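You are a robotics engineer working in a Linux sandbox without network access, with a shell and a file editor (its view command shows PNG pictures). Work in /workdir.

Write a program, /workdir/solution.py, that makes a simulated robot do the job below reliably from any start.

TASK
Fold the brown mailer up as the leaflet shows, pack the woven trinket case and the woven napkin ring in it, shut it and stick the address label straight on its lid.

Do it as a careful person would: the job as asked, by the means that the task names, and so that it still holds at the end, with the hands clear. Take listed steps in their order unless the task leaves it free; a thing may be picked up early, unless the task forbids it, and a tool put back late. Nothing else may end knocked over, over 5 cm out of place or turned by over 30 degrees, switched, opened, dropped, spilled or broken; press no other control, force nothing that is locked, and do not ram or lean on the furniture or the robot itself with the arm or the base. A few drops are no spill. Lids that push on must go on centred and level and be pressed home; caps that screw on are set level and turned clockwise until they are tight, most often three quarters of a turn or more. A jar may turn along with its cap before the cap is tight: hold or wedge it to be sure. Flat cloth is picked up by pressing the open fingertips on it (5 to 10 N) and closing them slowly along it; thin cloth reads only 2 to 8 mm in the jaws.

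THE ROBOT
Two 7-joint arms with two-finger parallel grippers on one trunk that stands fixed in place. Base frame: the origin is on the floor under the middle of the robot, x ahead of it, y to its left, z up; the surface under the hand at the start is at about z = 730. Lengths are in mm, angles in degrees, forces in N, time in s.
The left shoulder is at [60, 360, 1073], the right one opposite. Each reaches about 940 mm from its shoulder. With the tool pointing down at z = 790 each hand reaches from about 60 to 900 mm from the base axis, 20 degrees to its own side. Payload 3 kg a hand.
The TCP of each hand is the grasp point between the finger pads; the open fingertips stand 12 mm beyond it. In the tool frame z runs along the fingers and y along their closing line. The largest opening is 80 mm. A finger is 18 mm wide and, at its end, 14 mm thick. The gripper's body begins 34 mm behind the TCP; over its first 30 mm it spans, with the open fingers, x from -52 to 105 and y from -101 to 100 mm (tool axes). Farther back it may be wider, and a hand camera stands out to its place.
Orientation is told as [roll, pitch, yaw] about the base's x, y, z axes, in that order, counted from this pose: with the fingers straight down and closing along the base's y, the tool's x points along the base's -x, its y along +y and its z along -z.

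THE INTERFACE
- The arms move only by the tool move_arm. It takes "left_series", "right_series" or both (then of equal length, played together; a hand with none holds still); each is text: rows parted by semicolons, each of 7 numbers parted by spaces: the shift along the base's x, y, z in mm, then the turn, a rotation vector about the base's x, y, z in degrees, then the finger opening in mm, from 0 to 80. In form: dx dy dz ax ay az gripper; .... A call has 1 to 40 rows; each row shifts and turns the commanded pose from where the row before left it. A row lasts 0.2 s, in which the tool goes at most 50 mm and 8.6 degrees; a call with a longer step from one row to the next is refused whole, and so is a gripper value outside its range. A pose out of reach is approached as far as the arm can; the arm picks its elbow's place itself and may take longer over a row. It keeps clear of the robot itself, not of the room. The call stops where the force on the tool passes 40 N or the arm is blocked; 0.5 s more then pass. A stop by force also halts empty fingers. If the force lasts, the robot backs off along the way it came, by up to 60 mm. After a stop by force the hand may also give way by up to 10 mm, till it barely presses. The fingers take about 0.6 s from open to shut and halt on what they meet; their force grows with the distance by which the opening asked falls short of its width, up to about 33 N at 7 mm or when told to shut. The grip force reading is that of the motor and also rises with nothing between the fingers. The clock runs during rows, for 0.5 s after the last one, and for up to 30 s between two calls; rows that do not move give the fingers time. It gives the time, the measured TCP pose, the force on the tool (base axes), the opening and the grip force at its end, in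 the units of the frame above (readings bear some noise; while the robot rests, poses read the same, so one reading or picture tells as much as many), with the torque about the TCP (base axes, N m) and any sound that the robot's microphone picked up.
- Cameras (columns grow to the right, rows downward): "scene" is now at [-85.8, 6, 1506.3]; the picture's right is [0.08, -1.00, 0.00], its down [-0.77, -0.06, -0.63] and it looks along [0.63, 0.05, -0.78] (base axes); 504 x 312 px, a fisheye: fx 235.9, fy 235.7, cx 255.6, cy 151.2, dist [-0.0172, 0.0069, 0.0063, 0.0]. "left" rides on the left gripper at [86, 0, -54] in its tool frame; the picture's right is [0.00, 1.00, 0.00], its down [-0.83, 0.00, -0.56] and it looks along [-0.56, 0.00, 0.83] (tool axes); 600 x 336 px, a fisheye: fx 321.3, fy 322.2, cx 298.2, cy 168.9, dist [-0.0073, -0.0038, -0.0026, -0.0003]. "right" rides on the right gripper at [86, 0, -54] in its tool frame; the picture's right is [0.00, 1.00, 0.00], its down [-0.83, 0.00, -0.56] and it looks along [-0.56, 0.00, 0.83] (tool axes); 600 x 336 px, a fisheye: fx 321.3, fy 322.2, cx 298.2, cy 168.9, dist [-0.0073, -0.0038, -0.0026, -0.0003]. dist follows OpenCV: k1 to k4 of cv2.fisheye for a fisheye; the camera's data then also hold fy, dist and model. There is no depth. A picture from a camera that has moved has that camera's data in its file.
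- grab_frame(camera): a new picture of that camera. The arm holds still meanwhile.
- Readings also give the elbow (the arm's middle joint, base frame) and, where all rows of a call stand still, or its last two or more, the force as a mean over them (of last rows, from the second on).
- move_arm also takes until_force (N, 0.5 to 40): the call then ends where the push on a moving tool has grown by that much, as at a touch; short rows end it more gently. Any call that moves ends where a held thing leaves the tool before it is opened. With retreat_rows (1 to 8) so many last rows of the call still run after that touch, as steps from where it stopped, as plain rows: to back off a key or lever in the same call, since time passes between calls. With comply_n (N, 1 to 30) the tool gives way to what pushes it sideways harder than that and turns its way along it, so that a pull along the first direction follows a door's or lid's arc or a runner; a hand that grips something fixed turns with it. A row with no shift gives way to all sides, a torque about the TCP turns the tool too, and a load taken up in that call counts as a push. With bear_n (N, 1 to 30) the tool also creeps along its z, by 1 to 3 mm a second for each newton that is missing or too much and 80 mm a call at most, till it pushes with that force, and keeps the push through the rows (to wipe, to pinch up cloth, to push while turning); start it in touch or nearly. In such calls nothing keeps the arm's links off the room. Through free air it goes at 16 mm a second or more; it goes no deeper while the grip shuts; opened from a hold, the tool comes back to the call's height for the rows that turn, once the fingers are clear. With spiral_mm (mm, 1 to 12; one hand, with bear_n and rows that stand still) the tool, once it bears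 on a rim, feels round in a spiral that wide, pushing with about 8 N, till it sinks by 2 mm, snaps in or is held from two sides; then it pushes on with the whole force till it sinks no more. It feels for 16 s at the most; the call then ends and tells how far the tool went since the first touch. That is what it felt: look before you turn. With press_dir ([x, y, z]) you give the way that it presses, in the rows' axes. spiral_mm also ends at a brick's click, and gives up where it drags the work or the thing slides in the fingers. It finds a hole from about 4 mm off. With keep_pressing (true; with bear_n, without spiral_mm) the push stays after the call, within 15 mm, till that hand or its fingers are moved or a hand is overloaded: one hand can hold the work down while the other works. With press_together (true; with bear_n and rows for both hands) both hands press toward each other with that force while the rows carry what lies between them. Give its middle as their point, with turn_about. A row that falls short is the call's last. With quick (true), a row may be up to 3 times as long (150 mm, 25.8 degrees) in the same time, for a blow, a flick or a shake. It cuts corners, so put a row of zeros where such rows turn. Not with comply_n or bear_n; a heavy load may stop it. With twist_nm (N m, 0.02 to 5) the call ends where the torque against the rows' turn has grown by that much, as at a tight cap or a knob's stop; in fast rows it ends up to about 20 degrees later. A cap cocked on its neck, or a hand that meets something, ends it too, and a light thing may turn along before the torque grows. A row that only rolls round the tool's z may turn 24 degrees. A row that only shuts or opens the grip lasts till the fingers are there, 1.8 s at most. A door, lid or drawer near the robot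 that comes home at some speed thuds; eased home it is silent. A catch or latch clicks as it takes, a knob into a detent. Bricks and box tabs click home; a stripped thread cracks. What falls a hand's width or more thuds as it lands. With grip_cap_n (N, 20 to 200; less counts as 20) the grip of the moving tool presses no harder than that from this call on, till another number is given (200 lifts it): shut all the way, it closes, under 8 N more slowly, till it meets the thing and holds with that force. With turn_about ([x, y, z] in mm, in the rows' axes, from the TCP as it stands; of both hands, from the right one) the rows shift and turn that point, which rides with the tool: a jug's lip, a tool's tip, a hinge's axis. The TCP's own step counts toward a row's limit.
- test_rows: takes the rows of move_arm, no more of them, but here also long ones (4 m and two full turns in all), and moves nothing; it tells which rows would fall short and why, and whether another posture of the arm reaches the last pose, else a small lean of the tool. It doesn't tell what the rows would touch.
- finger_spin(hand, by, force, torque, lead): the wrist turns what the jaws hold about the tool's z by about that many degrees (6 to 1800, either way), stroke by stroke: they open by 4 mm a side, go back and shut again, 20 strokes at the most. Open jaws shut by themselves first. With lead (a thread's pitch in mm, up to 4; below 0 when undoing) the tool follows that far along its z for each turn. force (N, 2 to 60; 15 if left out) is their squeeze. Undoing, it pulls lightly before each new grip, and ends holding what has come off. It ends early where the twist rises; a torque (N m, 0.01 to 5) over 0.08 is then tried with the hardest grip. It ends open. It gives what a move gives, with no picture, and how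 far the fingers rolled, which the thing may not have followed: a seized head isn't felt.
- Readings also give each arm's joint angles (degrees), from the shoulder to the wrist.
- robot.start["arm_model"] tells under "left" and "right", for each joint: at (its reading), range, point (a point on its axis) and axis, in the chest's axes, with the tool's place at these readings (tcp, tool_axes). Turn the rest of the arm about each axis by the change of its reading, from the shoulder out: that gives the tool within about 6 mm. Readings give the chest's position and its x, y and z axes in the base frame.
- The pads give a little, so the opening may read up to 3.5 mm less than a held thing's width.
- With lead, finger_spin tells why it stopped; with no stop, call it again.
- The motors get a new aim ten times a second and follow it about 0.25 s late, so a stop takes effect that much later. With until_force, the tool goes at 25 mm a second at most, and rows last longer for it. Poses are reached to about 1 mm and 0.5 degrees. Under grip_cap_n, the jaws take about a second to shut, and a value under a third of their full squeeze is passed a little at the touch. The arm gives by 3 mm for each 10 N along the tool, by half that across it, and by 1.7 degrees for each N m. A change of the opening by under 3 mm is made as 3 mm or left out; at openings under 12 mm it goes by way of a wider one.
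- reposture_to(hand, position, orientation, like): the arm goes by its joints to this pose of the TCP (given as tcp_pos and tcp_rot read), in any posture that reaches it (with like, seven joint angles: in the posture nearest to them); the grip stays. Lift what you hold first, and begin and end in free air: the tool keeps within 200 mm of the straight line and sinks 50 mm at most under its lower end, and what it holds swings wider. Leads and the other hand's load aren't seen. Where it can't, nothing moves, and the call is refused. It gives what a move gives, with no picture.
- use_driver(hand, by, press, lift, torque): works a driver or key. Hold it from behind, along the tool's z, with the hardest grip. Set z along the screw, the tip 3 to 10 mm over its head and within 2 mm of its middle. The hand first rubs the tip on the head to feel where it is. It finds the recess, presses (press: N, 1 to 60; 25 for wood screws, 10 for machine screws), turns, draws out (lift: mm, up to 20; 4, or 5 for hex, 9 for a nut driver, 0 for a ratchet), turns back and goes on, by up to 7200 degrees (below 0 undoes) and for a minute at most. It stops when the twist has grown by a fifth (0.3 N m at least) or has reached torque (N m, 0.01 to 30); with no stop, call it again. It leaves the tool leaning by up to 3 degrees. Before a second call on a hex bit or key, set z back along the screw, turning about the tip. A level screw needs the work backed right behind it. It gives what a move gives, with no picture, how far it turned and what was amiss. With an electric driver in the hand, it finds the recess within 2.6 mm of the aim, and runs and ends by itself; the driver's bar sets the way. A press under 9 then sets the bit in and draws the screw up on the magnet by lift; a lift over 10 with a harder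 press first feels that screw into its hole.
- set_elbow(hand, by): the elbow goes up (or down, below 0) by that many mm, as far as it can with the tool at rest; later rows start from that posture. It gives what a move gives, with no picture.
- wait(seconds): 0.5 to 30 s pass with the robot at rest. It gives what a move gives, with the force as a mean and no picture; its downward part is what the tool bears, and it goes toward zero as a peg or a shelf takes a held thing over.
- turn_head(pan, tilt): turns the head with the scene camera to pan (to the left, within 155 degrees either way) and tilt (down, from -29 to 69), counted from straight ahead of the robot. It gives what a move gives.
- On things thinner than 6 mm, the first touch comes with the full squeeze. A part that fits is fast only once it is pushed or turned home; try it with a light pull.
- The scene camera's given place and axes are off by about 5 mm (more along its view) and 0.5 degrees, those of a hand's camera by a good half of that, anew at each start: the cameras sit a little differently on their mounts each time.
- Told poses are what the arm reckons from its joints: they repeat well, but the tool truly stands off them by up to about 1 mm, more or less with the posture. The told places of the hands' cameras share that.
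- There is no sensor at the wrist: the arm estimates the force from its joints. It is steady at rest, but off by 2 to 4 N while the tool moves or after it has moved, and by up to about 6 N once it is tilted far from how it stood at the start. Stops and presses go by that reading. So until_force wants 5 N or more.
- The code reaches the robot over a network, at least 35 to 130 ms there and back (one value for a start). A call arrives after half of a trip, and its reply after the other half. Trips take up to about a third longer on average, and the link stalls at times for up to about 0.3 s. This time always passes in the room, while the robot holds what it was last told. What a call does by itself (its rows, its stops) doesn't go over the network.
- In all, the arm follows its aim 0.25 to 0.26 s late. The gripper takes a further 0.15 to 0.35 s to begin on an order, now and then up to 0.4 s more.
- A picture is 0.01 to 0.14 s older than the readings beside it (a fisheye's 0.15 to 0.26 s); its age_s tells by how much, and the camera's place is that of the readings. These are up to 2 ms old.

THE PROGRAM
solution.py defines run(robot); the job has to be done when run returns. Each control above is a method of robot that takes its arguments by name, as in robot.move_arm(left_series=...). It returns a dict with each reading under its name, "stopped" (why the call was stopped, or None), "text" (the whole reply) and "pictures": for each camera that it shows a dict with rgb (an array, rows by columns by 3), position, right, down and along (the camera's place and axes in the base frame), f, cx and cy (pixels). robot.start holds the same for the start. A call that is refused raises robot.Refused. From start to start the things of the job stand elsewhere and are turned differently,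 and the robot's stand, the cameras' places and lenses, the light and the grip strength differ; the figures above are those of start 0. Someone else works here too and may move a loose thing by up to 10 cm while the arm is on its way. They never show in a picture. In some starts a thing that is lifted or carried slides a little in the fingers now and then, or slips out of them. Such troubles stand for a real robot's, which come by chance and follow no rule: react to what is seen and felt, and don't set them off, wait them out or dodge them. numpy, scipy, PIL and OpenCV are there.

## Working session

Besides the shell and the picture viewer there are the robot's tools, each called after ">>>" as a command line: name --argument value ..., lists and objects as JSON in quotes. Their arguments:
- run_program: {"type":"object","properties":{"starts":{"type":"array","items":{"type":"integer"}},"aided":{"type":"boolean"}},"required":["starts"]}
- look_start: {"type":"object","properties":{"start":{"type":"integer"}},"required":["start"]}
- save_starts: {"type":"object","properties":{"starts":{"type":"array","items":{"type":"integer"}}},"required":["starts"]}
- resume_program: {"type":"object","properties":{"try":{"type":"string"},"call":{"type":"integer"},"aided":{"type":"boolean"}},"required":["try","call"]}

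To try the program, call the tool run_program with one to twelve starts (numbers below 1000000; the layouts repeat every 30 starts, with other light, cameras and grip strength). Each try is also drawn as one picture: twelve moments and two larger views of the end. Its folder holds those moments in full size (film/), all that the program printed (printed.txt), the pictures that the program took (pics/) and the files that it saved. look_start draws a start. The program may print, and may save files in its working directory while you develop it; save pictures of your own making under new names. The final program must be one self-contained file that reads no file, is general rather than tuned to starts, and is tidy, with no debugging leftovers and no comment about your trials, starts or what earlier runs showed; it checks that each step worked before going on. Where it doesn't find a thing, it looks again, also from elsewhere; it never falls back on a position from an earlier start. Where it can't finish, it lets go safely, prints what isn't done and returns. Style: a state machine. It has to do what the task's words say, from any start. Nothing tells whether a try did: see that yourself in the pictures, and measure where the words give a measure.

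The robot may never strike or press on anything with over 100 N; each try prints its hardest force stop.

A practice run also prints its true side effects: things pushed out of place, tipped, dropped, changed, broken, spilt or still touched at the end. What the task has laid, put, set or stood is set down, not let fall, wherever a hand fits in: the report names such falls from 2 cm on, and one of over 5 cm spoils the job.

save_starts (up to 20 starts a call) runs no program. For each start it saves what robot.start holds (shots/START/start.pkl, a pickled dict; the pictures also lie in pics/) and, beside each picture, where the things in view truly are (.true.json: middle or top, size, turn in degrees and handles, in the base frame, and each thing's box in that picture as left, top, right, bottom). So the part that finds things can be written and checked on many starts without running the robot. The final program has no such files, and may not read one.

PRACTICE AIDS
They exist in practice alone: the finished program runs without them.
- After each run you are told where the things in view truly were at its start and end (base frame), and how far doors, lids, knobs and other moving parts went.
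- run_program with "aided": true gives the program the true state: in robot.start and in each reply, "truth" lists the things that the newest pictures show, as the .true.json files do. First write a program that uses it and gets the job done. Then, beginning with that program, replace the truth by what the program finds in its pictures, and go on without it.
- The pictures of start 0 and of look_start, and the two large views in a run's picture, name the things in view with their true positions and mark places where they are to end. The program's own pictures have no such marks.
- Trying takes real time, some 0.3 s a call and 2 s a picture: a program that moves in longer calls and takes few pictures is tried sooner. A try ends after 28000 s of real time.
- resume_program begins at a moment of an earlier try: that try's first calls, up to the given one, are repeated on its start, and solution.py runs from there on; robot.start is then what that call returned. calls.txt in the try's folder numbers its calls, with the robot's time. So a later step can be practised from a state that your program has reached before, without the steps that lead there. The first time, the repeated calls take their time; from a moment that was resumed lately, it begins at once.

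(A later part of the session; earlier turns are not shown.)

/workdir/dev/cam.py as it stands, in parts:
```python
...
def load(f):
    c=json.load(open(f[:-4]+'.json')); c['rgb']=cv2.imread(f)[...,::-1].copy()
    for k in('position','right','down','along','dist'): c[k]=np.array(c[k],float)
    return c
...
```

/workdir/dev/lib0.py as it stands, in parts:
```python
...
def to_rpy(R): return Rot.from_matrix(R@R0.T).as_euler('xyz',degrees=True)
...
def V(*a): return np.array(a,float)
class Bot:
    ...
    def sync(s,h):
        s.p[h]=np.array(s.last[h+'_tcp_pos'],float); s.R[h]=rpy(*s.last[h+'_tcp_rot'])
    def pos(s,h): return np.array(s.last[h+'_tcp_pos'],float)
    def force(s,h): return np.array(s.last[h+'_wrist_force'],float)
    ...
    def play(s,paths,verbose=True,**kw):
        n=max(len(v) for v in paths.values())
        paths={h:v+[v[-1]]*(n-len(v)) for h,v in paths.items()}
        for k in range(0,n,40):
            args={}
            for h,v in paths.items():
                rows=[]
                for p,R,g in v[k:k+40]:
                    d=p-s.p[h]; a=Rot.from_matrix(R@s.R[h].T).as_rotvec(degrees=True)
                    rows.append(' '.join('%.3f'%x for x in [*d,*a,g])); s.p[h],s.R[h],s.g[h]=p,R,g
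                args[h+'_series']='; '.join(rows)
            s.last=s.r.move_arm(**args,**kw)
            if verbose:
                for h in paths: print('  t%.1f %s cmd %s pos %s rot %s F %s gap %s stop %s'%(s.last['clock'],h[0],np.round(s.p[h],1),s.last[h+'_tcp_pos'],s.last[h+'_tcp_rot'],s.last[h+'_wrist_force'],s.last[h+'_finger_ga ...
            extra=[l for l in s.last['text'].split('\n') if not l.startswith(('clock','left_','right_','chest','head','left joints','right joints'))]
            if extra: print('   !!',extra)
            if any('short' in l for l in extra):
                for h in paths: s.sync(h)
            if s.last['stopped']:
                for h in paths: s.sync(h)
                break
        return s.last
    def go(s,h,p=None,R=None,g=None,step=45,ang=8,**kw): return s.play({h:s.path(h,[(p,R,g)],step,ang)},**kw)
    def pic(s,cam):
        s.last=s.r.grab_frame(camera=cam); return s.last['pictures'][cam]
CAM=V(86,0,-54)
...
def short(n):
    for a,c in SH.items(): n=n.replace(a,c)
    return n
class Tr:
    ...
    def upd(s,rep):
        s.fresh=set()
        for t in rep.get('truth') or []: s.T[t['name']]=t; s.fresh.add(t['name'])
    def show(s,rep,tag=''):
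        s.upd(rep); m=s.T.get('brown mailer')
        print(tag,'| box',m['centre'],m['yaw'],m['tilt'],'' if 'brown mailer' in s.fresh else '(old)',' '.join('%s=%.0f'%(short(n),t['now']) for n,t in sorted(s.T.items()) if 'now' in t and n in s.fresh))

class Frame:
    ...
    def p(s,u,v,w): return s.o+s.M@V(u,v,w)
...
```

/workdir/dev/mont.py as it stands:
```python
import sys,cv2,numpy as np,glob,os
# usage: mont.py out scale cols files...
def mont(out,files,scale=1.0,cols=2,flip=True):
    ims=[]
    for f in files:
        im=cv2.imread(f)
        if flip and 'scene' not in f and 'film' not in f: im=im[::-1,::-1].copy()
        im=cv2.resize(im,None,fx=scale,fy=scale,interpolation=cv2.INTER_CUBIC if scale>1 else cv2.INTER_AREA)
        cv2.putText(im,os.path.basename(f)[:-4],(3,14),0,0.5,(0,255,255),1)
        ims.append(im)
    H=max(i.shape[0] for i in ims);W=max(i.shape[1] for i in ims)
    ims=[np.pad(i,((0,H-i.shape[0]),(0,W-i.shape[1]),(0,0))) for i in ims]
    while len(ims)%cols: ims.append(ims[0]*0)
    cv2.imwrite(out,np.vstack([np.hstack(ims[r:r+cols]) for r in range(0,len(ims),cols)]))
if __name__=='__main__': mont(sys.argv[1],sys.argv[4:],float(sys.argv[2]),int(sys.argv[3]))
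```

>>> run_program --starts '[0]' --aided true

```text
start 0: the program ran to its end; ended at 23 s after 18 calls; force stops 0; side effects: order box is still touched; picture: runs/005_start0/film.png
truly, at the start (base frame, mm): brown mailer middle [410.0, -30.0, 731.0], turned -84.0 degrees; woven trinket case middle [421.0, 275.0, 741.0], turned -167.0 degrees; brown mailer inside top [414.0, -30.0, 733.0], turned -84.0 degrees; woven napkin ring middle [534.0, 216.0, 740.0], turned 26.0 degrees; address label middle [689.0, -242.0, 805.0], turned -92.0 degrees; label feeder middle [732.0, -243.0, 767.0], turned -92.0 degrees; brown mailer right lid wing middle [578.0, -116.0, 731.0], turned to 0.0 degrees (shut 90.0, open 0.0); brown mailer right back ear middle [499.0, -134.0, 731.0], turned to 0.0 degrees (shut 90.0, open 0.0); brown mailer right inner wall middle [429.0, -214.0, 731.0], turned to -0.0 degrees (shut 90.0, open 0.0); brown mailer right wall top middle [425.0, -183.0, 731.0], turned to -0.0 degrees (shut 90.0, open 0.0); brown mailer right outer wall middle [422.0, -152.0, 731.0], turned to -0.0 degrees (shut 90.0, open 0.0); brown mailer lid middle [567.0, -14.0, 731.0], turned to -0.0 degrees (shut 90.0, open 0.0); brown mailer tuck flap middle [642.0, -6.0, 731.0], turned to -0.0 degrees (shut 90.0, open 0.0); brown mailer back wall middle [489.0, -22.0, 731.0], turned to -0.0 degrees (shut 90.0, open 0.0); brown mailer right front ear middle [343.0, -150.0, 731.0], turned to -0.0 degrees (shut 90.0, open 0.0); brown mailer left lid wing middle [557.0, 88.0, 731.0], turned to 0.0 degrees (shut 90.0, open 0.0)
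truly, at the end (base frame, mm): brown mailer middle [410.0, -30.0, 731.0], turned -84.0 degrees; woven trinket case middle [421.0, 275.0, 741.0], turned -167.0 degrees; brown mailer inside top [414.0, -30.0, 733.0], turned -84.0 degrees; address label middle [689.0, -242.0, 805.0], turned -92.0 degrees; brown mailer left outer wall middle [398.0, 91.0, 732.0], turned to 0.0 degrees (shut 90.0, open 0.0); brown mailer left wall top middle [394.0, 123.0, 732.0], turned to -0.0 degrees (shut 90.0, open 0.0); brown mailer left back ear middle [477.0, 89.0, 732.0], turned to 0.0 degrees (shut 90.0, open 0.0); brown mailer left front ear middle [320.0, 74.0, 732.0], turned to 0.0 degrees (shut 90.0, open 0.0); brown mailer back wall middle [490.0, -22.0, 732.0], turned to 0.0 degrees (shut 90.0, open 0.0); brown mailer front wall middle [331.0, -38.0, 732.0], turned to 0.0 degrees (shut 90.0, open 0.0); brown mailer left inner wall middle [391.0, 154.0, 732.0], turned to -0.0 degrees (shut 90.0, open 0.0); brown mailer right inner wall middle [429.0, -214.0, 733.0], turned to 1.2 degrees (shut 90.0, open 0.0); brown mailer right wall top middle [426.0, -183.0, 732.0], turned to 1.2 degrees (shut 90.0, open 0.0); brown mailer left lid wing middle [558.0, 88.0, 732.0], turned to 0.0 degrees (shut 90.0, open 0.0); brown mailer right outer wall middle [422.0, -152.0, 732.0], turned to 0.3 degrees (shut 90.0, open 0.0); brown mailer lid middle [568.0, -14.0, 732.0], turned to -0.0 degrees (shut 90.0, open 0.0)
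truly, parts that move: brown mailer right lid wing turns from 90 (shut) to 0 (open) degrees: 0 at the start, 0 to 0 on the way, 0 at the end; brown mailer right back ear turns from 90 (shut) to 0 (open) degrees: 0 at the start, 0 to 0 on the way, -0 at the end; brown mailer right inner wall turns from 90 (shut) to 0 (open) degrees: -0 at the start, -0 to 1.3 on the way, 1.2 at the end; brown mailer right wall top turns from 90 (shut) to 0 (open) degrees: -0 at the start, -0 to 1.2 on the way, 1.2 at the end; brown mailer right outer wall turns from 90 (shut) to 0 (open) degrees: -0 at the start, -0 to 1.8 on the way, 0.3 at the end; brown mailer lid turns from 90 (shut) to 0 (open) degrees: -0 at the start, -0 to -0 on the way, -0 at the end; brown mailer tuck flap turns from 90 (shut) to 0 (open) degrees: -0 at the start, -0 to -0 on the way, -0 at the end; brown mailer back wall turns from 90 (shut) to 0 (open) degrees: -0 at the start, -0 to -0 on the way, 0 at the end
  t3.0 l cmd [402.9  39.6 880. ] pos [402.1, 38.8, 879.7] rot [0.1, -0.1, -84.2] F [1.4, 0.5, 1.8] gap 50.0 stop None
  t3.0 r cmd [ 433.7 -263.8  880. ] pos [433.2, -263.8, 880.4] rot [0.0, -0.3, 95.7] F [1.1, -0.6, 3.4] gap 40.0 stop None
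hold Fr[0.  0.  1.8] Fl[-1.6  1.6 11.8] | box [410.0, -30.0, 731.0] -84.0 0  back=0 front=0 LbackEar=0 LfrontEar=0 Linner=-0 Lwing=0 Louter=0 Ltop=-0 lid=-0 Rinner=-0 Rtop=-0
down Fr[-1.  -0.3  2.9] Fl[-1.3  1.3 12. ] | box [410.0, -31.0, 731.0] -84.0 0  back=0 front=0 LbackEar=0 LfrontEar=0 Linner=-0 Louter=0 Ltop=-0 RfrontEar=-0 Rinner=-0 Router=-0 Rtop=-0
push Fr[-0.2 -7.9  0.5] Fl[-1.2  1.2 11.5] | box [410.0, -31.0, 731.0] -84.0 0  back=0 front=0 LbackEar=0 LfrontEar=0 Linner=-0 Louter=0 Ltop=-0 RfrontEar=-0 Rinner=-0 Router=0 Rtop=-0
th3 Fr[ 0.4 -6.4 -0.3] Fl[-0.7  2.6 12. ] | box [410.0, -30.0, 731.0] -84.0 0  back=0 front=0 LbackEar=0 LfrontEar=0 Linner=-0 Louter=0 Ltop=-0 RfrontEar=-0 Rinner=1 Router=2 Rtop=1
th6 Fr[-0.1 -1.3  0.3] Fl[-0.7  2.7 12.8] | box [410.0, -30.0, 731.0] -84.0 0  back=0 front=0 LbackEar=0 LfrontEar=0 Linner=-0 Louter=0 Ltop=-0 RfrontEar=0 Rinner=1 Router=0 Rtop=1
th10 Fr[0.3 0.  0.4] Fl[-0.2  2.  11.5] | box [410.0, -30.0, 731.0] -84.0 0  back=0 front=0 LbackEar=0 LfrontEar=0 Linner=-0 Louter=0 Ltop=-0 RfrontEar=-0 Rinner=1 Router=0 Rtop=1
th15 Fr[-0.2 -1.2 -0.7] Fl[-0.8  2.3 12.8] | box [410.0, -30.0, 731.0] -84.0 0  back=0 front=0 LbackEar=0 LfrontEar=0 Linner=-0 Louter=0 Ltop=-0 RfrontEar=-0 Rinner=1 Router=0 Rtop=1
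th20 Fr[-0.5 -1.5  0.3] Fl[ 0.   1.8 11.3] | box [410.0, -30.0, 731.0] -84.0 0  back=0 front=0 LbackEar=0 LfrontEar=0 Linner=-0 Louter=0 Ltop=-0 RfrontEar=-0 Rinner=1 Router=0 Rtop=1
th30 Fr[-0.9 -0.3  0.2] Fl[-0.4  2.1 12.5] | box [410.0, -30.0, 731.0] -84.0 0  back=0 front=0 LbackEar=0 LfrontEar=0 Linner=-0 Louter=0 Ltop=-0 RfrontEar=-0 Rinner=1 Router=0 Rtop=1
rel Fr[-0.6  2.3  1. ] Fl[ 0.4  3.2 12.2] | box [410.0, -30.0, 731.0] -84.0 0  back=0 front=0 LbackEar=0 LfrontEar=0 Linner=-0 Lwing=0 Louter=0 Ltop=-0 lid=-0 Rinner=1 Router=0 Rtop=1
```

```bash
cd /workdir/dev; cat > e4.py <<'E'
def run(robot):
    b=Bot(robot); T=Tr(); T.upd(robot.start); F=Frame(410,-30,-84.2)
    L,R='left','right'
    def S(tag): T.show(b.last,tag+' Fr%s Fl%s z%.1f'%(b.force(R),b.force(L),b.pos(R)[2]))
    def go(h,u,v,w,Rm=None,g=None,**k): return b.go(h,F.p(u,v,w),Rm,g,verbose=False,**k)
    b.play({L:b.path(L,[(F.p(-30,0,150),F.R(0,0,-90),50)]),R:b.path(R,[(F.p(235,0,150),F.R(0,0,90),40)])})
    b.pic(R)
    go(L,-30,0,25); go(L,-30,0,10.5,step=3); S('hold')
    Lh=212-93.3
    def ang(n): return T.T['brown mailer right '+n]['now']
    for g,pre,w0,stp,kk in [(40,2,11.8,4,0.1),(0,2,11.8,4,0.1),(40,2,11.8,2,0.2),(0,3,11.8,2,0.2),(40,1.2,11.8,2,0.05),(40,4,11.8,4,0.2)]:
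        e=212 if g else 214.7
        go(R,230,0,25,g=g); go(R,230,0,w0,step=3)
        go(R,e+9-pre,0,w0,step=1.5); S('push %s'%((g,pre,w0,stp,kk),))
        path=[]
        for th in np.arange(stp,24.1,stp):
            t=math.radians(th); Lh=e-93.3
            path.append((F.p(93.3+(Lh-pre-th*kk)*math.cos(t)+9,0,w0+Lh*math.sin(t)),))
        b.play({R:b.path(R,path)},verbose=False); S('  lifted')
        if ang('outer wall')+ang('inner wall')>12:
            b.pic(L); b.pic(R)
        go(R,240,0,70); S('  rel')
        go(R,230,0,110); go(R,190,0,110); go(R,190,0,15,step=10); go(R,190,0,60); S('  flat')
E
cat lib0.py e4.py > ../solution.py
```

```text
(no output)
```

>>> run_program --starts '[0]' --aided true

```text
start 0: the program ran to its end; ended at 85 s after 58 calls; force stops 0; side effects: order box is still touched; picture: runs/006_start0/film.png
truly, at the start (base frame, mm): brown mailer middle [410.0, -30.0, 731.0], turned -84.0 degrees; woven trinket case middle [421.0, 275.0, 741.0], turned -167.0 degrees; brown mailer inside top [414.0, -30.0, 733.0], turned -84.0 degrees; woven napkin ring middle [534.0, 216.0, 740.0], turned 26.0 degrees; address label middle [689.0, -242.0, 805.0], turned -92.0 degrees; label feeder middle [732.0, -243.0, 767.0], turned -92.0 degrees; brown mailer right lid wing middle [578.0, -116.0, 731.0], turned to 0.0 degrees (shut 90.0, open 0.0); brown mailer right back ear middle [499.0, -134.0, 731.0], turned to 0.0 degrees (shut 90.0, open 0.0); brown mailer right inner wall middle [429.0, -214.0, 731.0], turned to -0.0 degrees (shut 90.0, open 0.0); brown mailer right wall top middle [425.0, -183.0, 731.0], turned to -0.0 degrees (shut 90.0, open 0.0); brown mailer right outer wall middle [422.0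, -152.0, 731.0], turned to -0.0 degrees (shut 90.0, open 0.0); brown mailer lid middle [567.0, -14.0, 731.0], turned to -0.0 degrees (shut 90.0, open 0.0); brown mailer tuck flap middle [642.0, -6.0, 731.0], turned to -0.0 degrees (shut 90.0, open 0.0); brown mailer back wall middle [489.0, -22.0, 731.0], turned to -0.0 degrees (shut 90.0, open 0.0); brown mailer right front ear middle [343.0, -150.0, 731.0], turned to -0.0 degrees (shut 90.0, open 0.0); brown mailer left lid wing middle [557.0, 88.0, 731.0], turned to 0.0 degrees (shut 90.0, open 0.0)
truly, at the end (base frame, mm): brown mailer middle [410.0, -28.0, 731.0], turned -84.0 degrees; woven trinket case middle [421.0, 275.0, 741.0], turned -167.0 degrees; brown mailer inside top [414.0, -28.0, 733.0], turned -84.0 degrees; woven napkin ring middle [534.0, 216.0, 740.0], turned 26.0 degrees; address label middle [689.0, -242.0, 805.0], turned -92.0 degrees; brown mailer right inner wall middle [428.0, -212.0, 732.0], turned to 0.4 degrees (shut 90.0, open 0.0); brown mailer right wall top middle [425.0, -181.0, 732.0], turned to 0.2 degrees (shut 90.0, open 0.0); brown mailer back wall middle [490.0, -20.0, 731.0], turned to 0.0 degrees (shut 90.0, open 0.0); brown mailer front wall middle [331.0, -36.0, 732.0], turned to 0.0 degrees (shut 90.0, open 0.0); brown mailer right outer wall middle [422.0, -149.0, 731.0], turned to 0.0 degrees (shut 90.0, open 0.0); brown mailer left outer wall middle [398.0, 93.0, 731.0], turned to 0.0 degrees (shut 90.0, open 0.0); brown mailer left back ear middle [477.0, 92.0, 732.0], turned to 0.0 degrees (shut 90.0, open 0.0); brown mailer left front ear middle [321.0, 76.0, 732.0], turned to 0.0 degrees (shut 90.0, open 0.0); brown mailer right back ear middle [499.0, -132.0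, 732.0], turned to 0.0 degrees (shut 90.0, open 0.0); brown mailer left wall top middle [395.0, 125.0, 732.0], turned to -0.0 degrees (shut 90.0, open 0.0); brown mailer right front ear middle [343.0, -148.0, 732.0], turned to 0.0 degrees (shut 90.0, open 0.0)
truly, parts that move: brown mailer right lid wing turns from 90 (shut) to 0 (open) degrees: 0 at the start, 0 to 0 on the way, 0 at the end; brown mailer right back ear turns from 90 (shut) to 0 (open) degrees: 0 at the start, 0 to 0 on the way, 0 at the end; brown mailer right inner wall turns from 90 (shut) to 0 (open) degrees: -0 at the start, -0 to 1.3 on the way, 0.4 at the end; brown mailer right wall top turns from 90 (shut) to 0 (open) degrees: -0 at the start, -0 to 1.3 on the way, 0.2 at the end; brown mailer right outer wall turns from 90 (shut) to 0 (open) degrees: -0 at the start, -0 to 0.8 on the way, 0 at the end; brown mailer lid turns from 90 (shut) to 0 (open) degrees: -0 at the start, -0 to -0 on the way, -0 at the end; brown mailer tuck flap turns from 90 (shut) to 0 (open) degrees: -0 at the start, -0 to -0 on the way, -0 at the end; brown mailer back wall turns from 90 (shut) to 0 (open) degrees: -0 at the start, -0 to -0 on the way, 0 at the end
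790.4 | box [410.0, -30.0, 731.0] -84.0 0  back=0 front=0 LbackEar=0 LfrontEar=0 Louter=0 Ltop=-0 RbackEar=0 RfrontEar=0 Rinner=0 Router=0 Rtop=-0
push (0, 3, 11.8, 2, 0.2) Fr[ 1.4 -9.2  0.1] Fl[ 0.5  2.  13.5] z742.8 | box [410.0, -30.0, 731.0] -84.0 0  back=0 front=0 LbackEar=0 LfrontEar=0 Louter=0 Ltop=-0 RbackEar=0 RfrontEar=0 Rinner=0 Router=0 Rtop=-0
  lifted Fr[-0.4 -1.8 -1.7] Fl[-1.2  2.9 14.7] z791.7 | box [410.0, -29.0, 731.0] -84.0 0  back=0 front=0 LbackEar=0 LfrontEar=0 Louter=0 Ltop=-0 RbackEar=0 RfrontEar=0 Rinner=1 Router=0 Rtop=1
  rel Fr[0.  0.9 0.6] Fl[-0.4  3.  14.2] z801.3 | box [410.0, -29.0, 731.0] -84.0 0  back=0 front=0 LbackEar=0 LfrontEar=0 Linner=-0 Louter=0 Ltop=-0 lid=-0 Rinner=1 Router=0 Rtop=1
  flat Fr[ 1.6 -1.   0.3] Fl[-0.4  2.7 14.3] z790.5 | box [410.0, -29.0, 731.0] -84.0 0  back=0 front=0 LbackEar=0 LfrontEar=0 Louter=0 Ltop=-0 RbackEar=0 RfrontEar=0 Rinner=0 Router=0 Rtop=0
push (40, 1.2, 11.8, 2, 0.05) Fr[-0.8 -1.3  2.3] Fl[-1.7  0.5 14. ] z743.1 | box [410.0, -29.0, 731.0] -84.0 0  back=0 front=0 LbackEar=0 LfrontEar=0 Louter=0 Ltop=-0 RbackEar=0 RfrontEar=0 Rinner=0 Router=0 Rtop=0
  lifted Fr[-0.1 -1.9  0.7] Fl[-2.   0.2 14.2] z791.2 | box [410.0, -29.0, 731.0] -84.0 0  back=0 front=0 LbackEar=0 LfrontEar=0 Louter=0 Ltop=-0 RbackEar=0 RfrontEar=0 Rinner=0 Router=0 Rtop=0
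  rel Fr[-0.5 -0.3  0.9] Fl[-1.7  1.1 14.5] z801.4 | box [410.0, -29.0, 731.0] -84.0 0  back=0 front=0 LbackEar=0 LfrontEar=0 Linner=-0 Louter=0 Ltop=-0 lid=-0 Rinner=0 Router=0 Rtop=0
  flat Fr[-1.5 -0.5  0.6] Fl[ 0.1  0.8 13.8] z791.1 | box [410.0, -29.0, 731.0] -84.0 0  back=0 front=0 LbackEar=0 LfrontEar=0 Louter=0 Ltop=-0 RbackEar=0 RfrontEar=0 Rinner=0 Router=0 Rtop=0
push (40, 4, 11.8, 4, 0.2) Fr[ 0.1 -7.6 -0.4] Fl[ 0.3  0.9 13.5] z743.3 | box [410.0, -29.0, 731.0] -84.0 0  back=0 front=0 LbackEar=0 LfrontEar=0 Louter=0 Ltop=-0 RbackEar=0 RfrontEar=0 Rinner=0 Router=0 Rtop=0
  lifted Fr[-0.5 -1.2 -1.1] Fl[-1.7  3.3 13.4] z791.4 | box [410.0, -28.0, 731.0] -84.0 0  back=0 front=0 LbackEar=0 LfrontEar=0 Louter=0 Ltop=-0 RbackEar=0 RfrontEar=0 Rinner=1 Router=1 Rtop=1
  rel Fr[-1.   0.3  0.3] Fl[-2.   4.4 14.6] z801.8 | box [410.0, -28.0, 731.0] -84.0 0  back=0 front=0 LbackEar=0 LfrontEar=0 Linner=-0 Louter=0 Ltop=-0 RbackEar=0 Rinner=1 Router=1 Rtop=1
  flat Fr[-0.2 -1.   0. ] Fl[-1.3  2.6 12.6] z791.2 | box [410.0, -28.0, 731.0] -84.0 0  back=0 front=0 LbackEar=0 LfrontEar=0 Louter=0 Ltop=-0 RbackEar=0 RfrontEar=0 Rinner=0 Router=0 Rtop=0
```

```bash
cd /workdir; cat runs/$(ls runs | tail -1)/printed.txt | sed -e 's/ [A-Za-z]*=-\?0\b//g' | cut -c1-170
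```

```text
  t3.0 l cmd [ 4.07e+02 -2.00e-01  8.80e+02] pos [406.1, -0.5, 879.9] rot [-0.2, 0.0, -84.1] F [1.6, 0.9, 1.3] gap 50.0 stop None
  t3.0 r cmd [ 433.7 -263.8  880. ] pos [433.9, -263.7, 880.8] rot [-0.1, -0.3, 95.7] F [1.0, -0.3, 3.1] gap 40.0 stop None
hold Fr[0.8 0.6 1.5] Fl[-1.7  0.2 13. ] z880.8 | box [410.0, -30.0, 731.0] -84.0 0 
push (40, 2, 11.8, 4, 0.1) Fr[ 0.4 -7.7  0.4] Fl[-1.1  0.5 12.5] z742.7 | box [410.0, -30.0, 731.0] -84.0 0 
  lifted Fr[-1.2 -1.1  0.1] Fl[-0.7  1.3 13.2] z790.4 | box [410.0, -29.0, 731.0] -84.0 0  Rinner=1 Rtop=1
  rel Fr[-1.   0.8  0.5] Fl[ 0.4  4.1 14.7] z800.4 | box [410.0, -29.0, 731.0] -84.0 0  Rinner=1 Rtop=1
  flat Fr[-0.1 -0.3 -1.6] Fl[ 0.6  3.1 13.8] z790.4 | box [410.0, -30.0, 731.0] -84.0 0 
push (0, 2, 11.8, 4, 0.1) Fr[ 0.7 -5.8  1.6] Fl[ 0.3  2.9 14.2] z742.7 | box [410.0, -30.0, 731.0] -84.0 0 
  lifted Fr[ 0.4 -1.2 -0.2] Fl[ 0.8  2.6 13.1] z792.1 | box [410.0, -30.0, 731.0] -84.0 0  Rinner=1 Rtop=1
  rel Fr[-1.3  0.5  0.7] Fl[ 0.1  3.8 15.5] z801.1 | box [410.0, -30.0, 731.0] -84.0 0  Rinner=1 Rtop=1
  flat Fr[-0.8 -0.7  0.4] Fl[ 1.  3. 14.] z790.4 | box [410.0, -30.0, 731.0] -84.0 0 
push (40, 2, 11.8, 2, 0.2) Fr[-0.3 -8.4  2.6] Fl[ 0.3  2.8 14.6] z742.6 | box [410.0, -30.0, 731.0] -84.0 0 
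  lifted Fr[-1.1 -1.8  0.7] Fl[ 1.   1.5 11.9] z791.3 | box [410.0, -30.0, 731.0] -84.0 0  Rinner=1 Router=1 Rtop=1
  rel Fr[0.  0.7 1.8] Fl[ 0.9  2.9 13.3] z801.0 | box [410.0, -30.0, 731.0] -84.0 0  Rinner=1 Router=1 Rtop=1
  flat Fr[-0.4 -0.7  0.4] Fl[ 0.7  1.9 13.2] z790.4 | box [410.0, -30.0, 731.0] -84.0 0 
push (0, 3, 11.8, 2, 0.2) Fr[ 1.4 -9.2  0.1] Fl[ 0.5  2.  13.5] z742.8 | box [410.0, -30.0, 731.0] -84.0 0 
  lifted Fr[-0.4 -1.8 -1.7] Fl[-1.2  2.9 14.7] z791.7 | box [410.0, -29.0, 731.0] -84.0 0  Rinner=1 Rtop=1
  rel Fr[0.  0.9 0.6] Fl[-0.4  3.  14.2] z801.3 | box [410.0, -29.0, 731.0] -84.0 0  Rinner=1 Rtop=1
  flat Fr[ 1.6 -1.   0.3] Fl[-0.4  2.7 14.3] z790.5 | box [410.0, -29.0, 731.0] -84.0 0 
push (40, 1.2, 11.8, 2, 0.05) Fr[-0.8 -1.3  2.3] Fl[-1.7  0.5 14. ] z743.1 | box [410.0, -29.0, 731.0] -84.0 0 
  lifted Fr[-0.1 -1.9  0.7] Fl[-2.   0.2 14.2] z791.2 | box [410.0, -29.0, 731.0] -84.0 0 
  rel Fr[-0.5 -0.3  0.9] Fl[-1.7  1.1 14.5] z801.4 | box [410.0, -29.0, 731.0] -84.0 0 
  flat Fr[-1.5 -0.5  0.6] Fl[ 0.1  0.8 13.8] z791.1 | box [410.0, -29.0, 731.0] -84.0 0 
push (40, 4, 11.8, 4, 0.2) Fr[ 0.1 -7.6 -0.4] Fl[ 0.3  0.9 13.5] z743.3 | box [410.0, -29.0, 731.0] -84.0 0 
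  lifted Fr[-0.5 -1.2 -1.1] Fl[-1.7  3.3 13.4] z791.4 | box [410.0, -28.0, 731.0] -84.0 0  Rinner=1 Router=1 Rtop=1
  rel Fr[-1.   0.3  0.3] Fl[-2.   4.4 14.6] z801.8 | box [410.0, -28.0, 731.0] -84.0 0  Rinner=1 Router=1 Rtop=1
  flat Fr[-0.2 -1.   0. ] Fl[-1.3  2.6 12.6] z791.2 | box [410.0, -28.0, 731.0] -84.0 0 
```

```bash
cd /workdir/dev; python3 - <<'E'
s=open('lib0.py').read()
s=s.replace("""' '.join('%s=%.0f'%(short(n),t['now']) for n,t in sorted(s.T.items()) if 'now' in t and n in s.fresh))""","""' '.join('%s=%.1f'%(short(n),t['now']) for n,t in sorted(s.T.items()) if 'now' in t and n in s.fresh and abs(t['now'])>0.15))""")
s=s.replace("""print(tag,'| box',m['centre'],m['yaw'],m['tilt'],""","""print(tag,'|',*[int(x) for x in m['centre']],int(m['yaw']),m['tilt'],""")
s+='''
def tool(z,cam):
    z=np.asarray(z,float); z=z/np.linalg.norm(z); x=np.asarray(cam,float); x=x-z*(x@z); x/=np.linalg.norm(x)
    return np.column_stack([x,np.cross(z,x),z])
'''
open('lib0.py','w').write(s)
E
cat > e5.py <<'E'
def run(robot):
    b=Bot(robot); T=Tr(); T.upd(robot.start); F=Frame(410,-30,-84.2)
    L,R='left','right'
    def S(tag): T.show(b.last,tag+' Fr%s'%(b.force(R),))
    def go(h,u,v,w,Rm=None,g=None,**k): return b.go(h,F.p(u,v,w),Rm,g,verbose=False,**k)
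    b.play({L:b.path(L,[(F.p(-80,35,150),F.R(0,0,-90),50),(None,F.R(0,0,-179))]),R:b.path(R,[(F.p(235,0,150),F.R(0,0,90),40)])})
    b.pic(R)
    go(L,-50,35,25); go(L,-50,35,10.5,step=3); S('hold')
    go(R,230,0,25)
    for k in range(4):
        w0=12
        b.play({R:b.path(R,[(F.p(228,0,w0),)],step=4)+[(F.p(u,0,w),b.R[R],40) for u,w in [(224,w0),(221,w0),(219.5,w0),(219,w0),(218.5,w0+2),(218,w0+4),(217.5,w0+6+k),(217,w0+8+2*k)]]},verbose=False); S('lift%d'%k)
        go(R,228,0,b.p[R][2]-730); S('  rel')
    b.pic(R)
    go(R,230,0,120)
    b.play({R:b.path(R,[(F.p(150,-140,120),F.R(0,0,45),0),(F.p(70,-140,80),F.R(0,-35,0))])})
    b.pic(R);b.pic('scene')
    go(R,70,-135,-8); go(R,70,-103,-8);S('under')
    def tip(th,r=47):
        t=math.radians(th); n=V(0,-math.sin(t),-math.cos(t)); d=V(0,-math.cos(t),math.sin(t))
        return V(70,-51.5,1.4)+d*r+n*1.5
    Rm=F.R(0,-35,0); off=Rm@V(-9,0,12.2)
    def at(th): return F.p(*tip(th))-off
    cur=-10
    for top in [20,40,60,80,90,100,110,120,130,140]:
        if top>60:
            Rm=F.R(0,-25,0); off=Rm@V(-9,0,12.2)
        b.play({R:b.path(R,[(at(t),Rm) for t in np.arange(cur,top+.1,5)])},verbose=False); S('to%d'%top)
        if top in(90,130): b.pic(R); b.pic('scene')
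        cur=max(-10,top-70)
        b.play({R:b.path(R,[(at(t),Rm) for t in np.arange(top,cur-.1,-10)])},verbose=False); S('   back to %d'%cur)
    b.last=robot.wait(seconds=10); S('wait')
E
cat lib0.py e5.py > ../solution.py
```

```text
(no output)
```

>>> run_program --starts '[0]' --aided true

```text
start 0: the program ran to its end; ended at 89 s after 45 calls; force stops 2, the hardest at 40 N; side effects: order box is still touched; picture: runs/007_start0/film.png
truly, at the start (base frame, mm): brown mailer middle [410.0, -30.0, 731.0], turned -84.0 degrees; woven trinket case middle [421.0, 275.0, 741.0], turned -167.0 degrees; brown mailer inside top [414.0, -30.0, 733.0], turned -84.0 degrees; woven napkin ring middle [534.0, 216.0, 740.0], turned 26.0 degrees; address label middle [689.0, -242.0, 805.0], turned -92.0 degrees; label feeder middle [732.0, -243.0, 767.0], turned -92.0 degrees; brown mailer right lid wing middle [578.0, -116.0, 731.0], turned to 0.0 degrees (shut 90.0, open 0.0); brown mailer right back ear middle [499.0, -134.0, 731.0], turned to 0.0 degrees (shut 90.0, open 0.0); brown mailer right inner wall middle [429.0, -214.0, 731.0], turned to -0.0 degrees (shut 90.0, open 0.0); brown mailer right wall top middle [425.0, -183.0, 731.0], turned to -0.0 degrees (shut 90.0, open 0.0); brown mailer right outer wall middle [422.0, -152.0, 731.0], turned to -0.0 degrees (shut 90.0, open 0.0); brown mailer lid middle [567.0, -14.0, 731.0], turned to -0.0 degrees (shut 90.0, open 0.0); brown mailer tuck flap middle [642.0, -6.0, 731.0], turned to -0.0 degrees (shut 90.0, open 0.0); brown mailer back wall middle [489.0, -22.0, 731.0], turned to -0.0 degrees (shut 90.0, open 0.0); brown mailer right front ear middle [343.0, -150.0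, 731.0], turned to -0.0 degrees (shut 90.0, open 0.0); brown mailer left lid wing middle [557.0, 88.0, 731.0], turned to 0.0 degrees (shut 90.0, open 0.0)
truly, at the end (base frame, mm): brown mailer middle [413.0, -26.0, 732.0], turned -85.0 degrees; woven trinket case middle [421.0, 275.0, 741.0], turned -167.0 degrees; brown mailer inside top [417.0, -26.0, 734.0], turned -85.0 degrees; woven napkin ring middle [534.0, 216.0, 740.0], turned 26.0 degrees; address label middle [689.0, -242.0, 805.0], turned -92.0 degrees; brown mailer right front ear middle [344.0, -145.0, 733.0], turned to 1.3 degrees (shut 90.0, open 0.0); brown mailer back wall middle [493.0, -19.0, 732.0], turned to 0.9 degrees (shut 90.0, open 0.0); brown mailer left back ear middle [481.0, 93.0, 732.0], turned to 1.3 degrees (shut 90.0, open 0.0); brown mailer left outer wall middle [402.0, 95.0, 733.0], turned to 0.9 degrees (shut 90.0, open 0.0); brown mailer front wall middle [333.0, -33.0, 732.0], turned to -3.4 degrees (shut 90.0, open 0.0); brown mailer right outer wall middle [424.0, -148.0, 733.0], turned to 0.3 degrees (shut 90.0, open 0.0); brown mailer left wall top middle [399.0, 127.0, 733.0], turned to -0.0 degrees (shut 90.0, open 0.0); brown mailer right wall top middle [426.0, -179.0, 733.0], turned to 1.0 degrees (shut 90.0, open 0.0); brown mailer left front ear middle [325.0, 79.0, 732.0], turned to 0.0 degrees (shut 90.0, open 0.0); brown mailer lid middle [571.0, -12.0, 732.0], turned to 0.1 degrees (shut 90.0, open 0.0); brown mailer left lid wing middle [562.0, 90.0, 732.0], turned to 1.1 degrees (shut 90.0, open 0.0)
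truly, parts that move: brown mailer right lid wing turns from 90 (shut) to 0 (open) degrees: 0 at the start, 0 to 0 on the way, 0 at the end; brown mailer right back ear turns from 90 (shut) to 0 (open) degrees: 0 at the start, 0 to 0 on the way, 0 at the end; brown mailer right inner wall turns from 90 (shut) to 0 (open) degrees: -0 at the start, -0 to 1.2 on the way, 1.1 at the end; brown mailer right wall top turns from 90 (shut) to 0 (open) degrees: -0 at the start, -0 to 1.5 on the way, 1 at the end; brown mailer right outer wall turns from 90 (shut) to 0 (open) degrees: -0 at the start, -0 to 2.4 on the way, 0.3 at the end; brown mailer lid turns from 90 (shut) to 0 (open) degrees: -0 at the start, -0 to 0.1 on the way, 0.1 at the end; brown mailer tuck flap turns from 90 (shut) to 0 (open) degrees: -0 at the start, -0 to -0 on the way, -0 at the end; brown mailer back wall turns from 90 (shut) to 0 (open) degrees: -0 at the start, -0 to 0.9 on the way, 0.9 at the end
']
   back to 10 Fr[-0.5 -1.8  1.4] | 413 -26 732 -85 1  back=0.9 front=-3.7 LbackEar=1.4 Lwing=1.2 Louter=1.0 RfrontEar=1.4 Router=0.3 Rtop=1.1
   !! ['stops so far: 2, the hardest at 40 N']
to90 Fr[-1.7 -1.3  2. ] | 413 -26 732 -85 1  back=0.9 front=-3.6 LbackEar=1.4 Louter=1.0 RfrontEar=1.4 Rinner=1.1 Router=0.3 Rtop=1.1
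   !! ['stops so far: 2, the hardest at 40 N']
   back to 20 Fr[0.8 0.  3.8] | 413 -26 732 -85 1  back=0.9 front=-3.5 LbackEar=1.4 Lwing=1.2 Louter=1.0 RfrontEar=1.4 Router=0.3 Rtop=1.1
   !! ['stops so far: 2, the hardest at 40 N']
to100 Fr[-2.3 -1.8  1.4] | 413 -26 732 -85 1  back=0.9 front=-3.5 LbackEar=1.3 Louter=0.9 RfrontEar=1.4 Rinner=1.1 Router=0.3 Rtop=1.1
   !! ['stops so far: 2, the hardest at 40 N']
   back to 30 Fr[ 0.4 -1.3  2.7] | 413 -26 732 -85 1  back=0.9 front=-3.5 LbackEar=1.3 Lwing=1.1 Louter=0.9 RfrontEar=1.4 Router=0.3 Rtop=1.1
   !! ['stops so far: 2, the hardest at 40 N']
to110 Fr[-2.1 -1.   2. ] | 413 -26 732 -85 1  back=0.9 front=-3.5 LbackEar=1.3 Louter=0.9 RfrontEar=1.4 Rinner=1.1 Router=0.3 Rtop=1.1
   !! ['stops so far: 2, the hardest at 40 N']
   back to 40 Fr[ 1.9 -0.3  2. ] | 413 -26 732 -85 1  back=0.9 front=-3.4 LbackEar=1.3 Lwing=1.1 Louter=0.9 RfrontEar=1.4 Router=0.3 Rtop=1.1
   !! ['stops so far: 2, the hardest at 40 N']
to120 Fr[-1.7 -2.   1.7] | 413 -26 732 -85 1  back=0.9 front=-3.4 LbackEar=1.3 Louter=0.9 RfrontEar=1.3 Rinner=1.1 Router=0.3 Rtop=1.1
   !! ['stops so far: 2, the hardest at 40 N']
   back to 50 Fr[ 0.9 -0.4  2.6] | 413 -26 732 -85 1  back=0.9 front=-3.4 LbackEar=1.3 Lwing=1.1 Louter=0.9 RfrontEar=1.3 Router=0.3 Rtop=1.1
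   !! ['stops so far: 2, the hardest at 40 N']
to130 Fr[-1.3 -0.6  3. ] | 413 -26 732 -85 1  back=0.9 front=-3.4 LbackEar=1.3 Louter=0.9 RfrontEar=1.3 Rinner=1.1 Router=0.3 Rtop=1.0
   !! ['stops so far: 2, the hardest at 40 N']
   back to 60 Fr[ 0.5 -1.1  1.8] | 413 -26 732 -85 1  back=0.9 front=-3.4 LbackEar=1.3 Lwing=1.1 Louter=0.9 RfrontEar=1.3 Router=0.3 Rtop=1.0
   !! ['stops so far: 2, the hardest at 40 N']
to140 Fr[-0.7 -1.2  1.3] | 413 -26 732 -85 1  back=0.9 front=-3.4 LbackEar=1.3 Louter=0.9 RfrontEar=1.3 Rinner=1.1 Router=0.3 Rtop=1.0
   !! ['stops so far: 2, the hardest at 40 N']
   back to 70 Fr[ 0.9 -2.2  2.2] | 413 -26 732 -85 1  back=0.9 front=-3.4 LbackEar=1.3 Lwing=1.1 Louter=0.9 RfrontEar=1.3 Router=0.3 Rtop=1.0
wait Fr[ 0.9 -2.2  2.1] | 413 -26 732 -85 1  back=0.9 front=-3.4 LbackEar=1.3 Lwing=1.1 Louter=0.9 RfrontEar=1.3 Router=0.3 Rtop=1.0
```

```bash
cd /workdir; cat runs/$(ls runs | tail -1)/printed.txt | head -16 | cut -c1-170
```

```text
  t5.2 l cmd [436.7  53.1 880. ] pos [436.0, 52.7, 880.0] rot [0.0, 0.2, -173.4] F [0.3, -1.9, -0.9] gap 50.0 stop None
  t5.2 r cmd [ 433.7 -263.8  880. ] pos [433.7, -263.6, 880.8] rot [0.0, -0.2, 95.5] F [0.8, -0.9, 1.3] gap 40.0 stop None
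hold Fr[ 0.4 -0.6  2.3] | 410 -30 731 -84 0  
lift0 Fr[ 0.1 -9.5  0.6] | 410 -29 731 -84 0  Rinner=1.2 Router=2.4 Rtop=1.5
  rel Fr[-0.8  0.6  1.1] | 410 -29 731 -84 0  Rinner=1.2 Router=0.6 Rtop=1.3
   !! ['stops so far: 1, the hardest at 40 N', 'stopped in row 4 (right hand): the force on the tool passed its limit at 40 N (the readings are from after the stop); the 
lift1 Fr[-1.4 -1.   0.3] | 410 -29 731 -84 0  Rinner=1.2 Router=0.6 Rtop=1.3
   !! ['stops so far: 1, the hardest at 40 N']
  rel Fr[-1.5  0.   0.7] | 410 -30 731 -84 0  Rinner=1.2 Router=0.6 Rtop=1.3
   !! ['stops so far: 1, the hardest at 40 N']
lift2 Fr[ 0.  -0.1 -2.2] | 410 -26 731 -85 0  Rinner=1.2 Router=0.7 Rtop=1.1
   !! ['stops so far: 1, the hardest at 40 N']
  rel Fr[-0.3  0.7 -0.4] | 410 -26 731 -85 0  Rinner=1.2 Router=0.7 Rtop=1.1
   !! ['stops so far: 2, the hardest at 40 N', 'stopped in row 6 (right hand): the force on the tool passed its limit at 40 N (the readings are from after the stop); the 
lift3 Fr[-0.6 -0.8  2.2] | 411 -26 732 -85 0  Rinner=1.2 Router=0.6 Rtop=1.1
   !! ['stops so far: 2, the hardest at 40 N']
```

```bash
cd /workdir; cat runs/$(ls runs | tail -1)/printed.txt | grep -v "N'\]$" | sed -n 5,22p | cut -c1-400; P=runs/007_start0/pics; ls $P/*.png; python3 dev/mont.py pics/a.png 1.2 2 $(ls $P/*.png | sed -n 5,8p)
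```

```text
  rel Fr[-0.8  0.6  1.1] | 410 -29 731 -84 0  Rinner=1.2 Router=0.6 Rtop=1.3
   !! ['stops so far: 1, the hardest at 40 N', 'stopped in row 4 (right hand): the force on the tool passed its limit at 40 N (the readings are from after the stop); the commanded pose is now the measured one']
lift1 Fr[-1.4 -1.   0.3] | 410 -29 731 -84 0  Rinner=1.2 Router=0.6 Rtop=1.3
  rel Fr[-1.5  0.   0.7] | 410 -30 731 -84 0  Rinner=1.2 Router=0.6 Rtop=1.3
lift2 Fr[ 0.  -0.1 -2.2] | 410 -26 731 -85 0  Rinner=1.2 Router=0.7 Rtop=1.1
  rel Fr[-0.3  0.7 -0.4] | 410 -26 731 -85 0  Rinner=1.2 Router=0.7 Rtop=1.1
   !! ['stops so far: 2, the hardest at 40 N', 'stopped in row 6 (right hand): the force on the tool passed its limit at 40 N (the readings are from after the stop); the commanded pose is now the measured one']
lift3 Fr[-0.6 -0.8  2.2] | 411 -26 732 -85 0  Rinner=1.2 Router=0.6 Rtop=1.1
  rel Fr[-0.5  1.4  0.8] | 411 -26 732 -85 0  Rinner=1.2 Router=0.6 Rtop=1.1
  t26.6 r cmd [ 277.8 -113.8  810. ] pos [277.4, -114.8, 810.2] rot [0.3, -35.1, 5.3] F [0.2, -1.6, 1.2] gap 0.0 stop None
under Fr[-1.1 -1.5  1.5] | 413 -26 732 -85 0  Router=0.4
to20 Fr[-0.5 -1.8  2.9] | 413 -26 731 -85 0  Router=0.4
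   back to -10 Fr[-2.3 -2.1  1.6] | 413 -26 731 -85 0  Router=0.4
to40 Fr[-2.  -1.2  1. ] | 413 -26 731 -85 0  Router=0.4
   back to -10 Fr[-0.1 -0.7  0.4] | 413 -26 731 -85 0  Router=0.4 Rtop=1.1
to60 Fr[ 0.3 -2.4  2.7] | 413 -26 731 -85 0  Router=0.4 Rtop=1.1
   back to -10 Fr[ 1.1 -0.8  2.7] | 413 -26 732 -85 0  Router=0.3 Rtop=1.1
to80 Fr[-2.1 -0.6  0.2] | 413 -26 732 -85 1  back=0.9 front=-3.8 LbackEar=1.4 Lwing=1.2 Louter=1.0 RfrontEar=1.4 Router=0.3 Rtop=1.1
runs/007_start0/pics/000_left.png
runs/007_start0/pics/000_right.png
runs/007_start0/pics/000_scene.png
runs/007_start0/pics/003_right.png
runs/007_start0/pics/017_right.png
runs/007_start0/pics/021_right.png
runs/007_start0/pics/022_scene.png
runs/007_start0/pics/037_right.png
runs/007_start0/pics/038_scene.png
runs/007_start0/pics/051_right.png
runs/007_start0/pics/052_scene.png
```

View /workdir/pics/a.png

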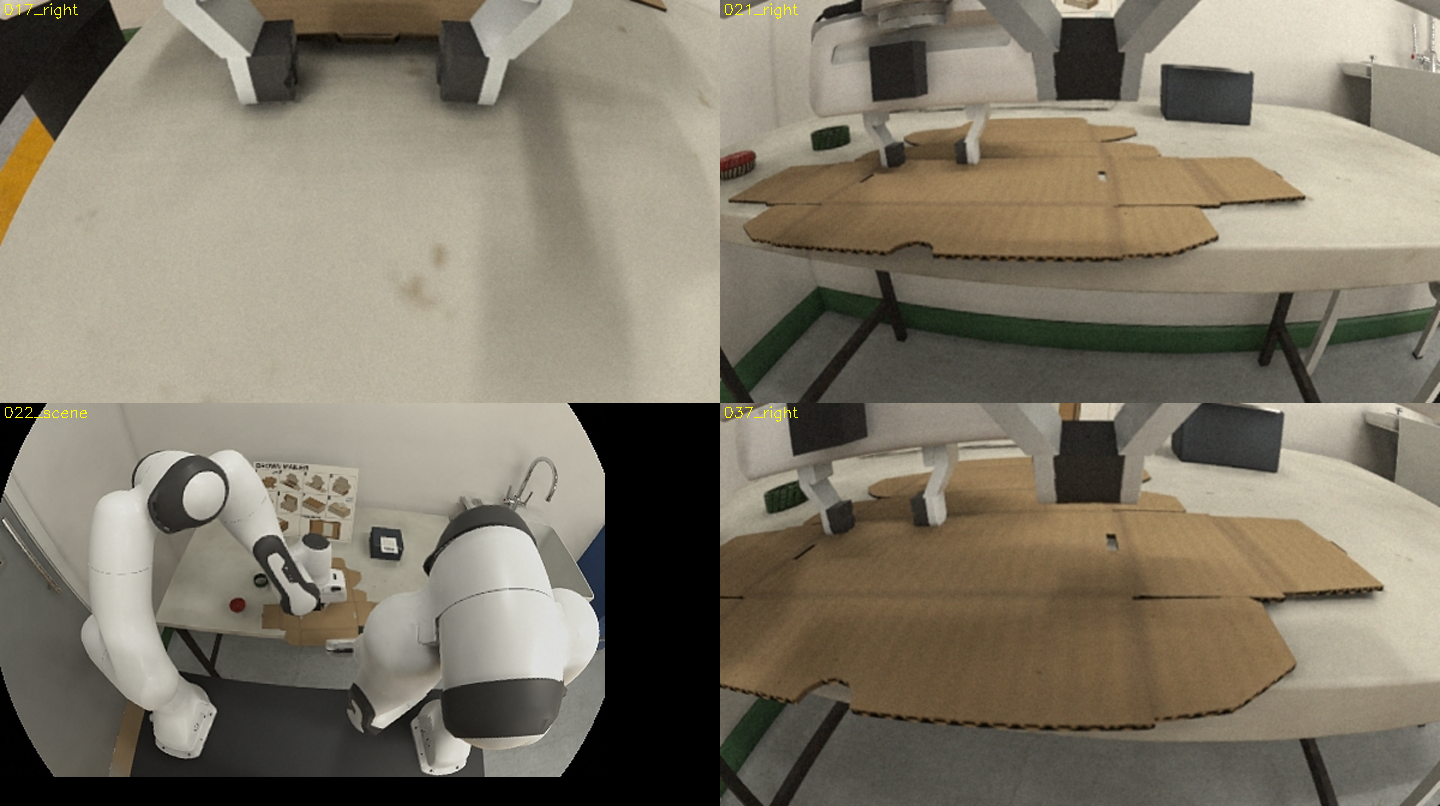

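```bash
cd /workdir/dev; python3 - <<'E'
from lib0 import *
F=Frame(410,-30,-84.2)
for n in ['021','037','051']:
    c=json.load(open(f'../runs/007_start0/pics/{n}_right.json'))
    y=np.array(c['right']); a=np.array(c['along']); d=np.array(c['down'])
    z=0.827*a-0.562*d; x=np.cross(y,z); R=np.column_stack([x,y,z])
    p=np.array(c['position'])-R@CAM
    print(n,F.M.T@(p-F.o),to_rpy(R), F.M.T@(p+R@V(-9,0,12.2)-F.o))
E
cat ../runs/007_start0/calls.txt | sed -n 14,30p
```

```text
021 [  71.31959805 -140.29621466   80.08658351] [  0.22929899 -35.0533822    5.46276589] [  71.35573473 -125.92235002   75.26856267]
037 [ 70.43213943 -65.1754133   55.50382607] [ -0.15530469 -24.88439567   5.51763675] [ 70.53018097 -51.87900254  48.22455308]
051 [ 71.66161393 -34.53406386  44.89307121] [ -0.20394776 -24.87892725   5.53051609] [ 71.76797294 -21.23740483  37.61195758]
14 20.8 s grab_frame
15 21.9 s move_arm
16 26.6 s move_arm
17 26.6 s grab_frame
18 26.7 s grab_frame
19 28.2 s move_arm
20 28.9 s move_arm
21 29.7 s move_arm
22 30.5 s move_arm
23 31.2 s move_arm
24 32.2 s move_arm
25 32.9 s move_arm
26 34.3 s move_arm
27 38.9 s move_arm
28 41.0 s move_arm
29 45.0 s move_arm
30 45.1 s grab_frame
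```

```bash
cd /workdir/dev; python3 - <<'E'
s=open('lib0.py').read()
a=s.index("            extra=[");bb=s.index("            if s.last['stopped']:\n                for h in paths: s.sync(h)\n                break")
s=s[:a]+"""            extra=[l for l in s.last['text'].split('\\n') if not l.split(':')[0].endswith(('clock','_pos','_rot','_force','_torque','_gap','angles','_elbow','position','axes','tilt',"z of",'so far'))]
            if extra: print('   !!',extra,[(s.last[h+'_tcp_pos'],s.last[h+'_joint angles']) for h in paths])
            if any('measured one' in l for l in extra):
                for h in paths: s.sync(h)
            for h in paths:
                e=np.linalg.norm(s.p[h]-s.pos(h))
                if e>9: print('   !! off',h,e,s.p[h],s.pos(h),s.last[h+'_joint angles'])
"""+s[bb:]
open('lib0.py','w').write(s)
E
cat > e6.py <<'E'
def run(robot):
    b=Bot(robot); T=Tr(); T.upd(robot.start); F=Frame(411,-26,-84.7)
    L,R='left','right'
    def S(tag): T.show(b.last,tag+' Fr%s'%(b.force(R),))
    def go(h,u,v,w,Rm=None,g=None,**k): return b.go(h,F.p(u,v,w),Rm,g,verbose=False,**k)
    go(R,70,-135,-8); print(b.last['text']); go(R,70,-106,-8);S('under')
    print(b.last['text'])
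    r=robot.test_rows(right_series='0 0 50 0 0 0 0; -50 0 -50 0 -20 0 0;-50 0 -50 0 -20 0 0'); print(r)
    print([m for m in dir(robot) if not m.startswith('_')])
E
cat lib0.py e6.py > ../solution.py
```

```text
(no output)
```

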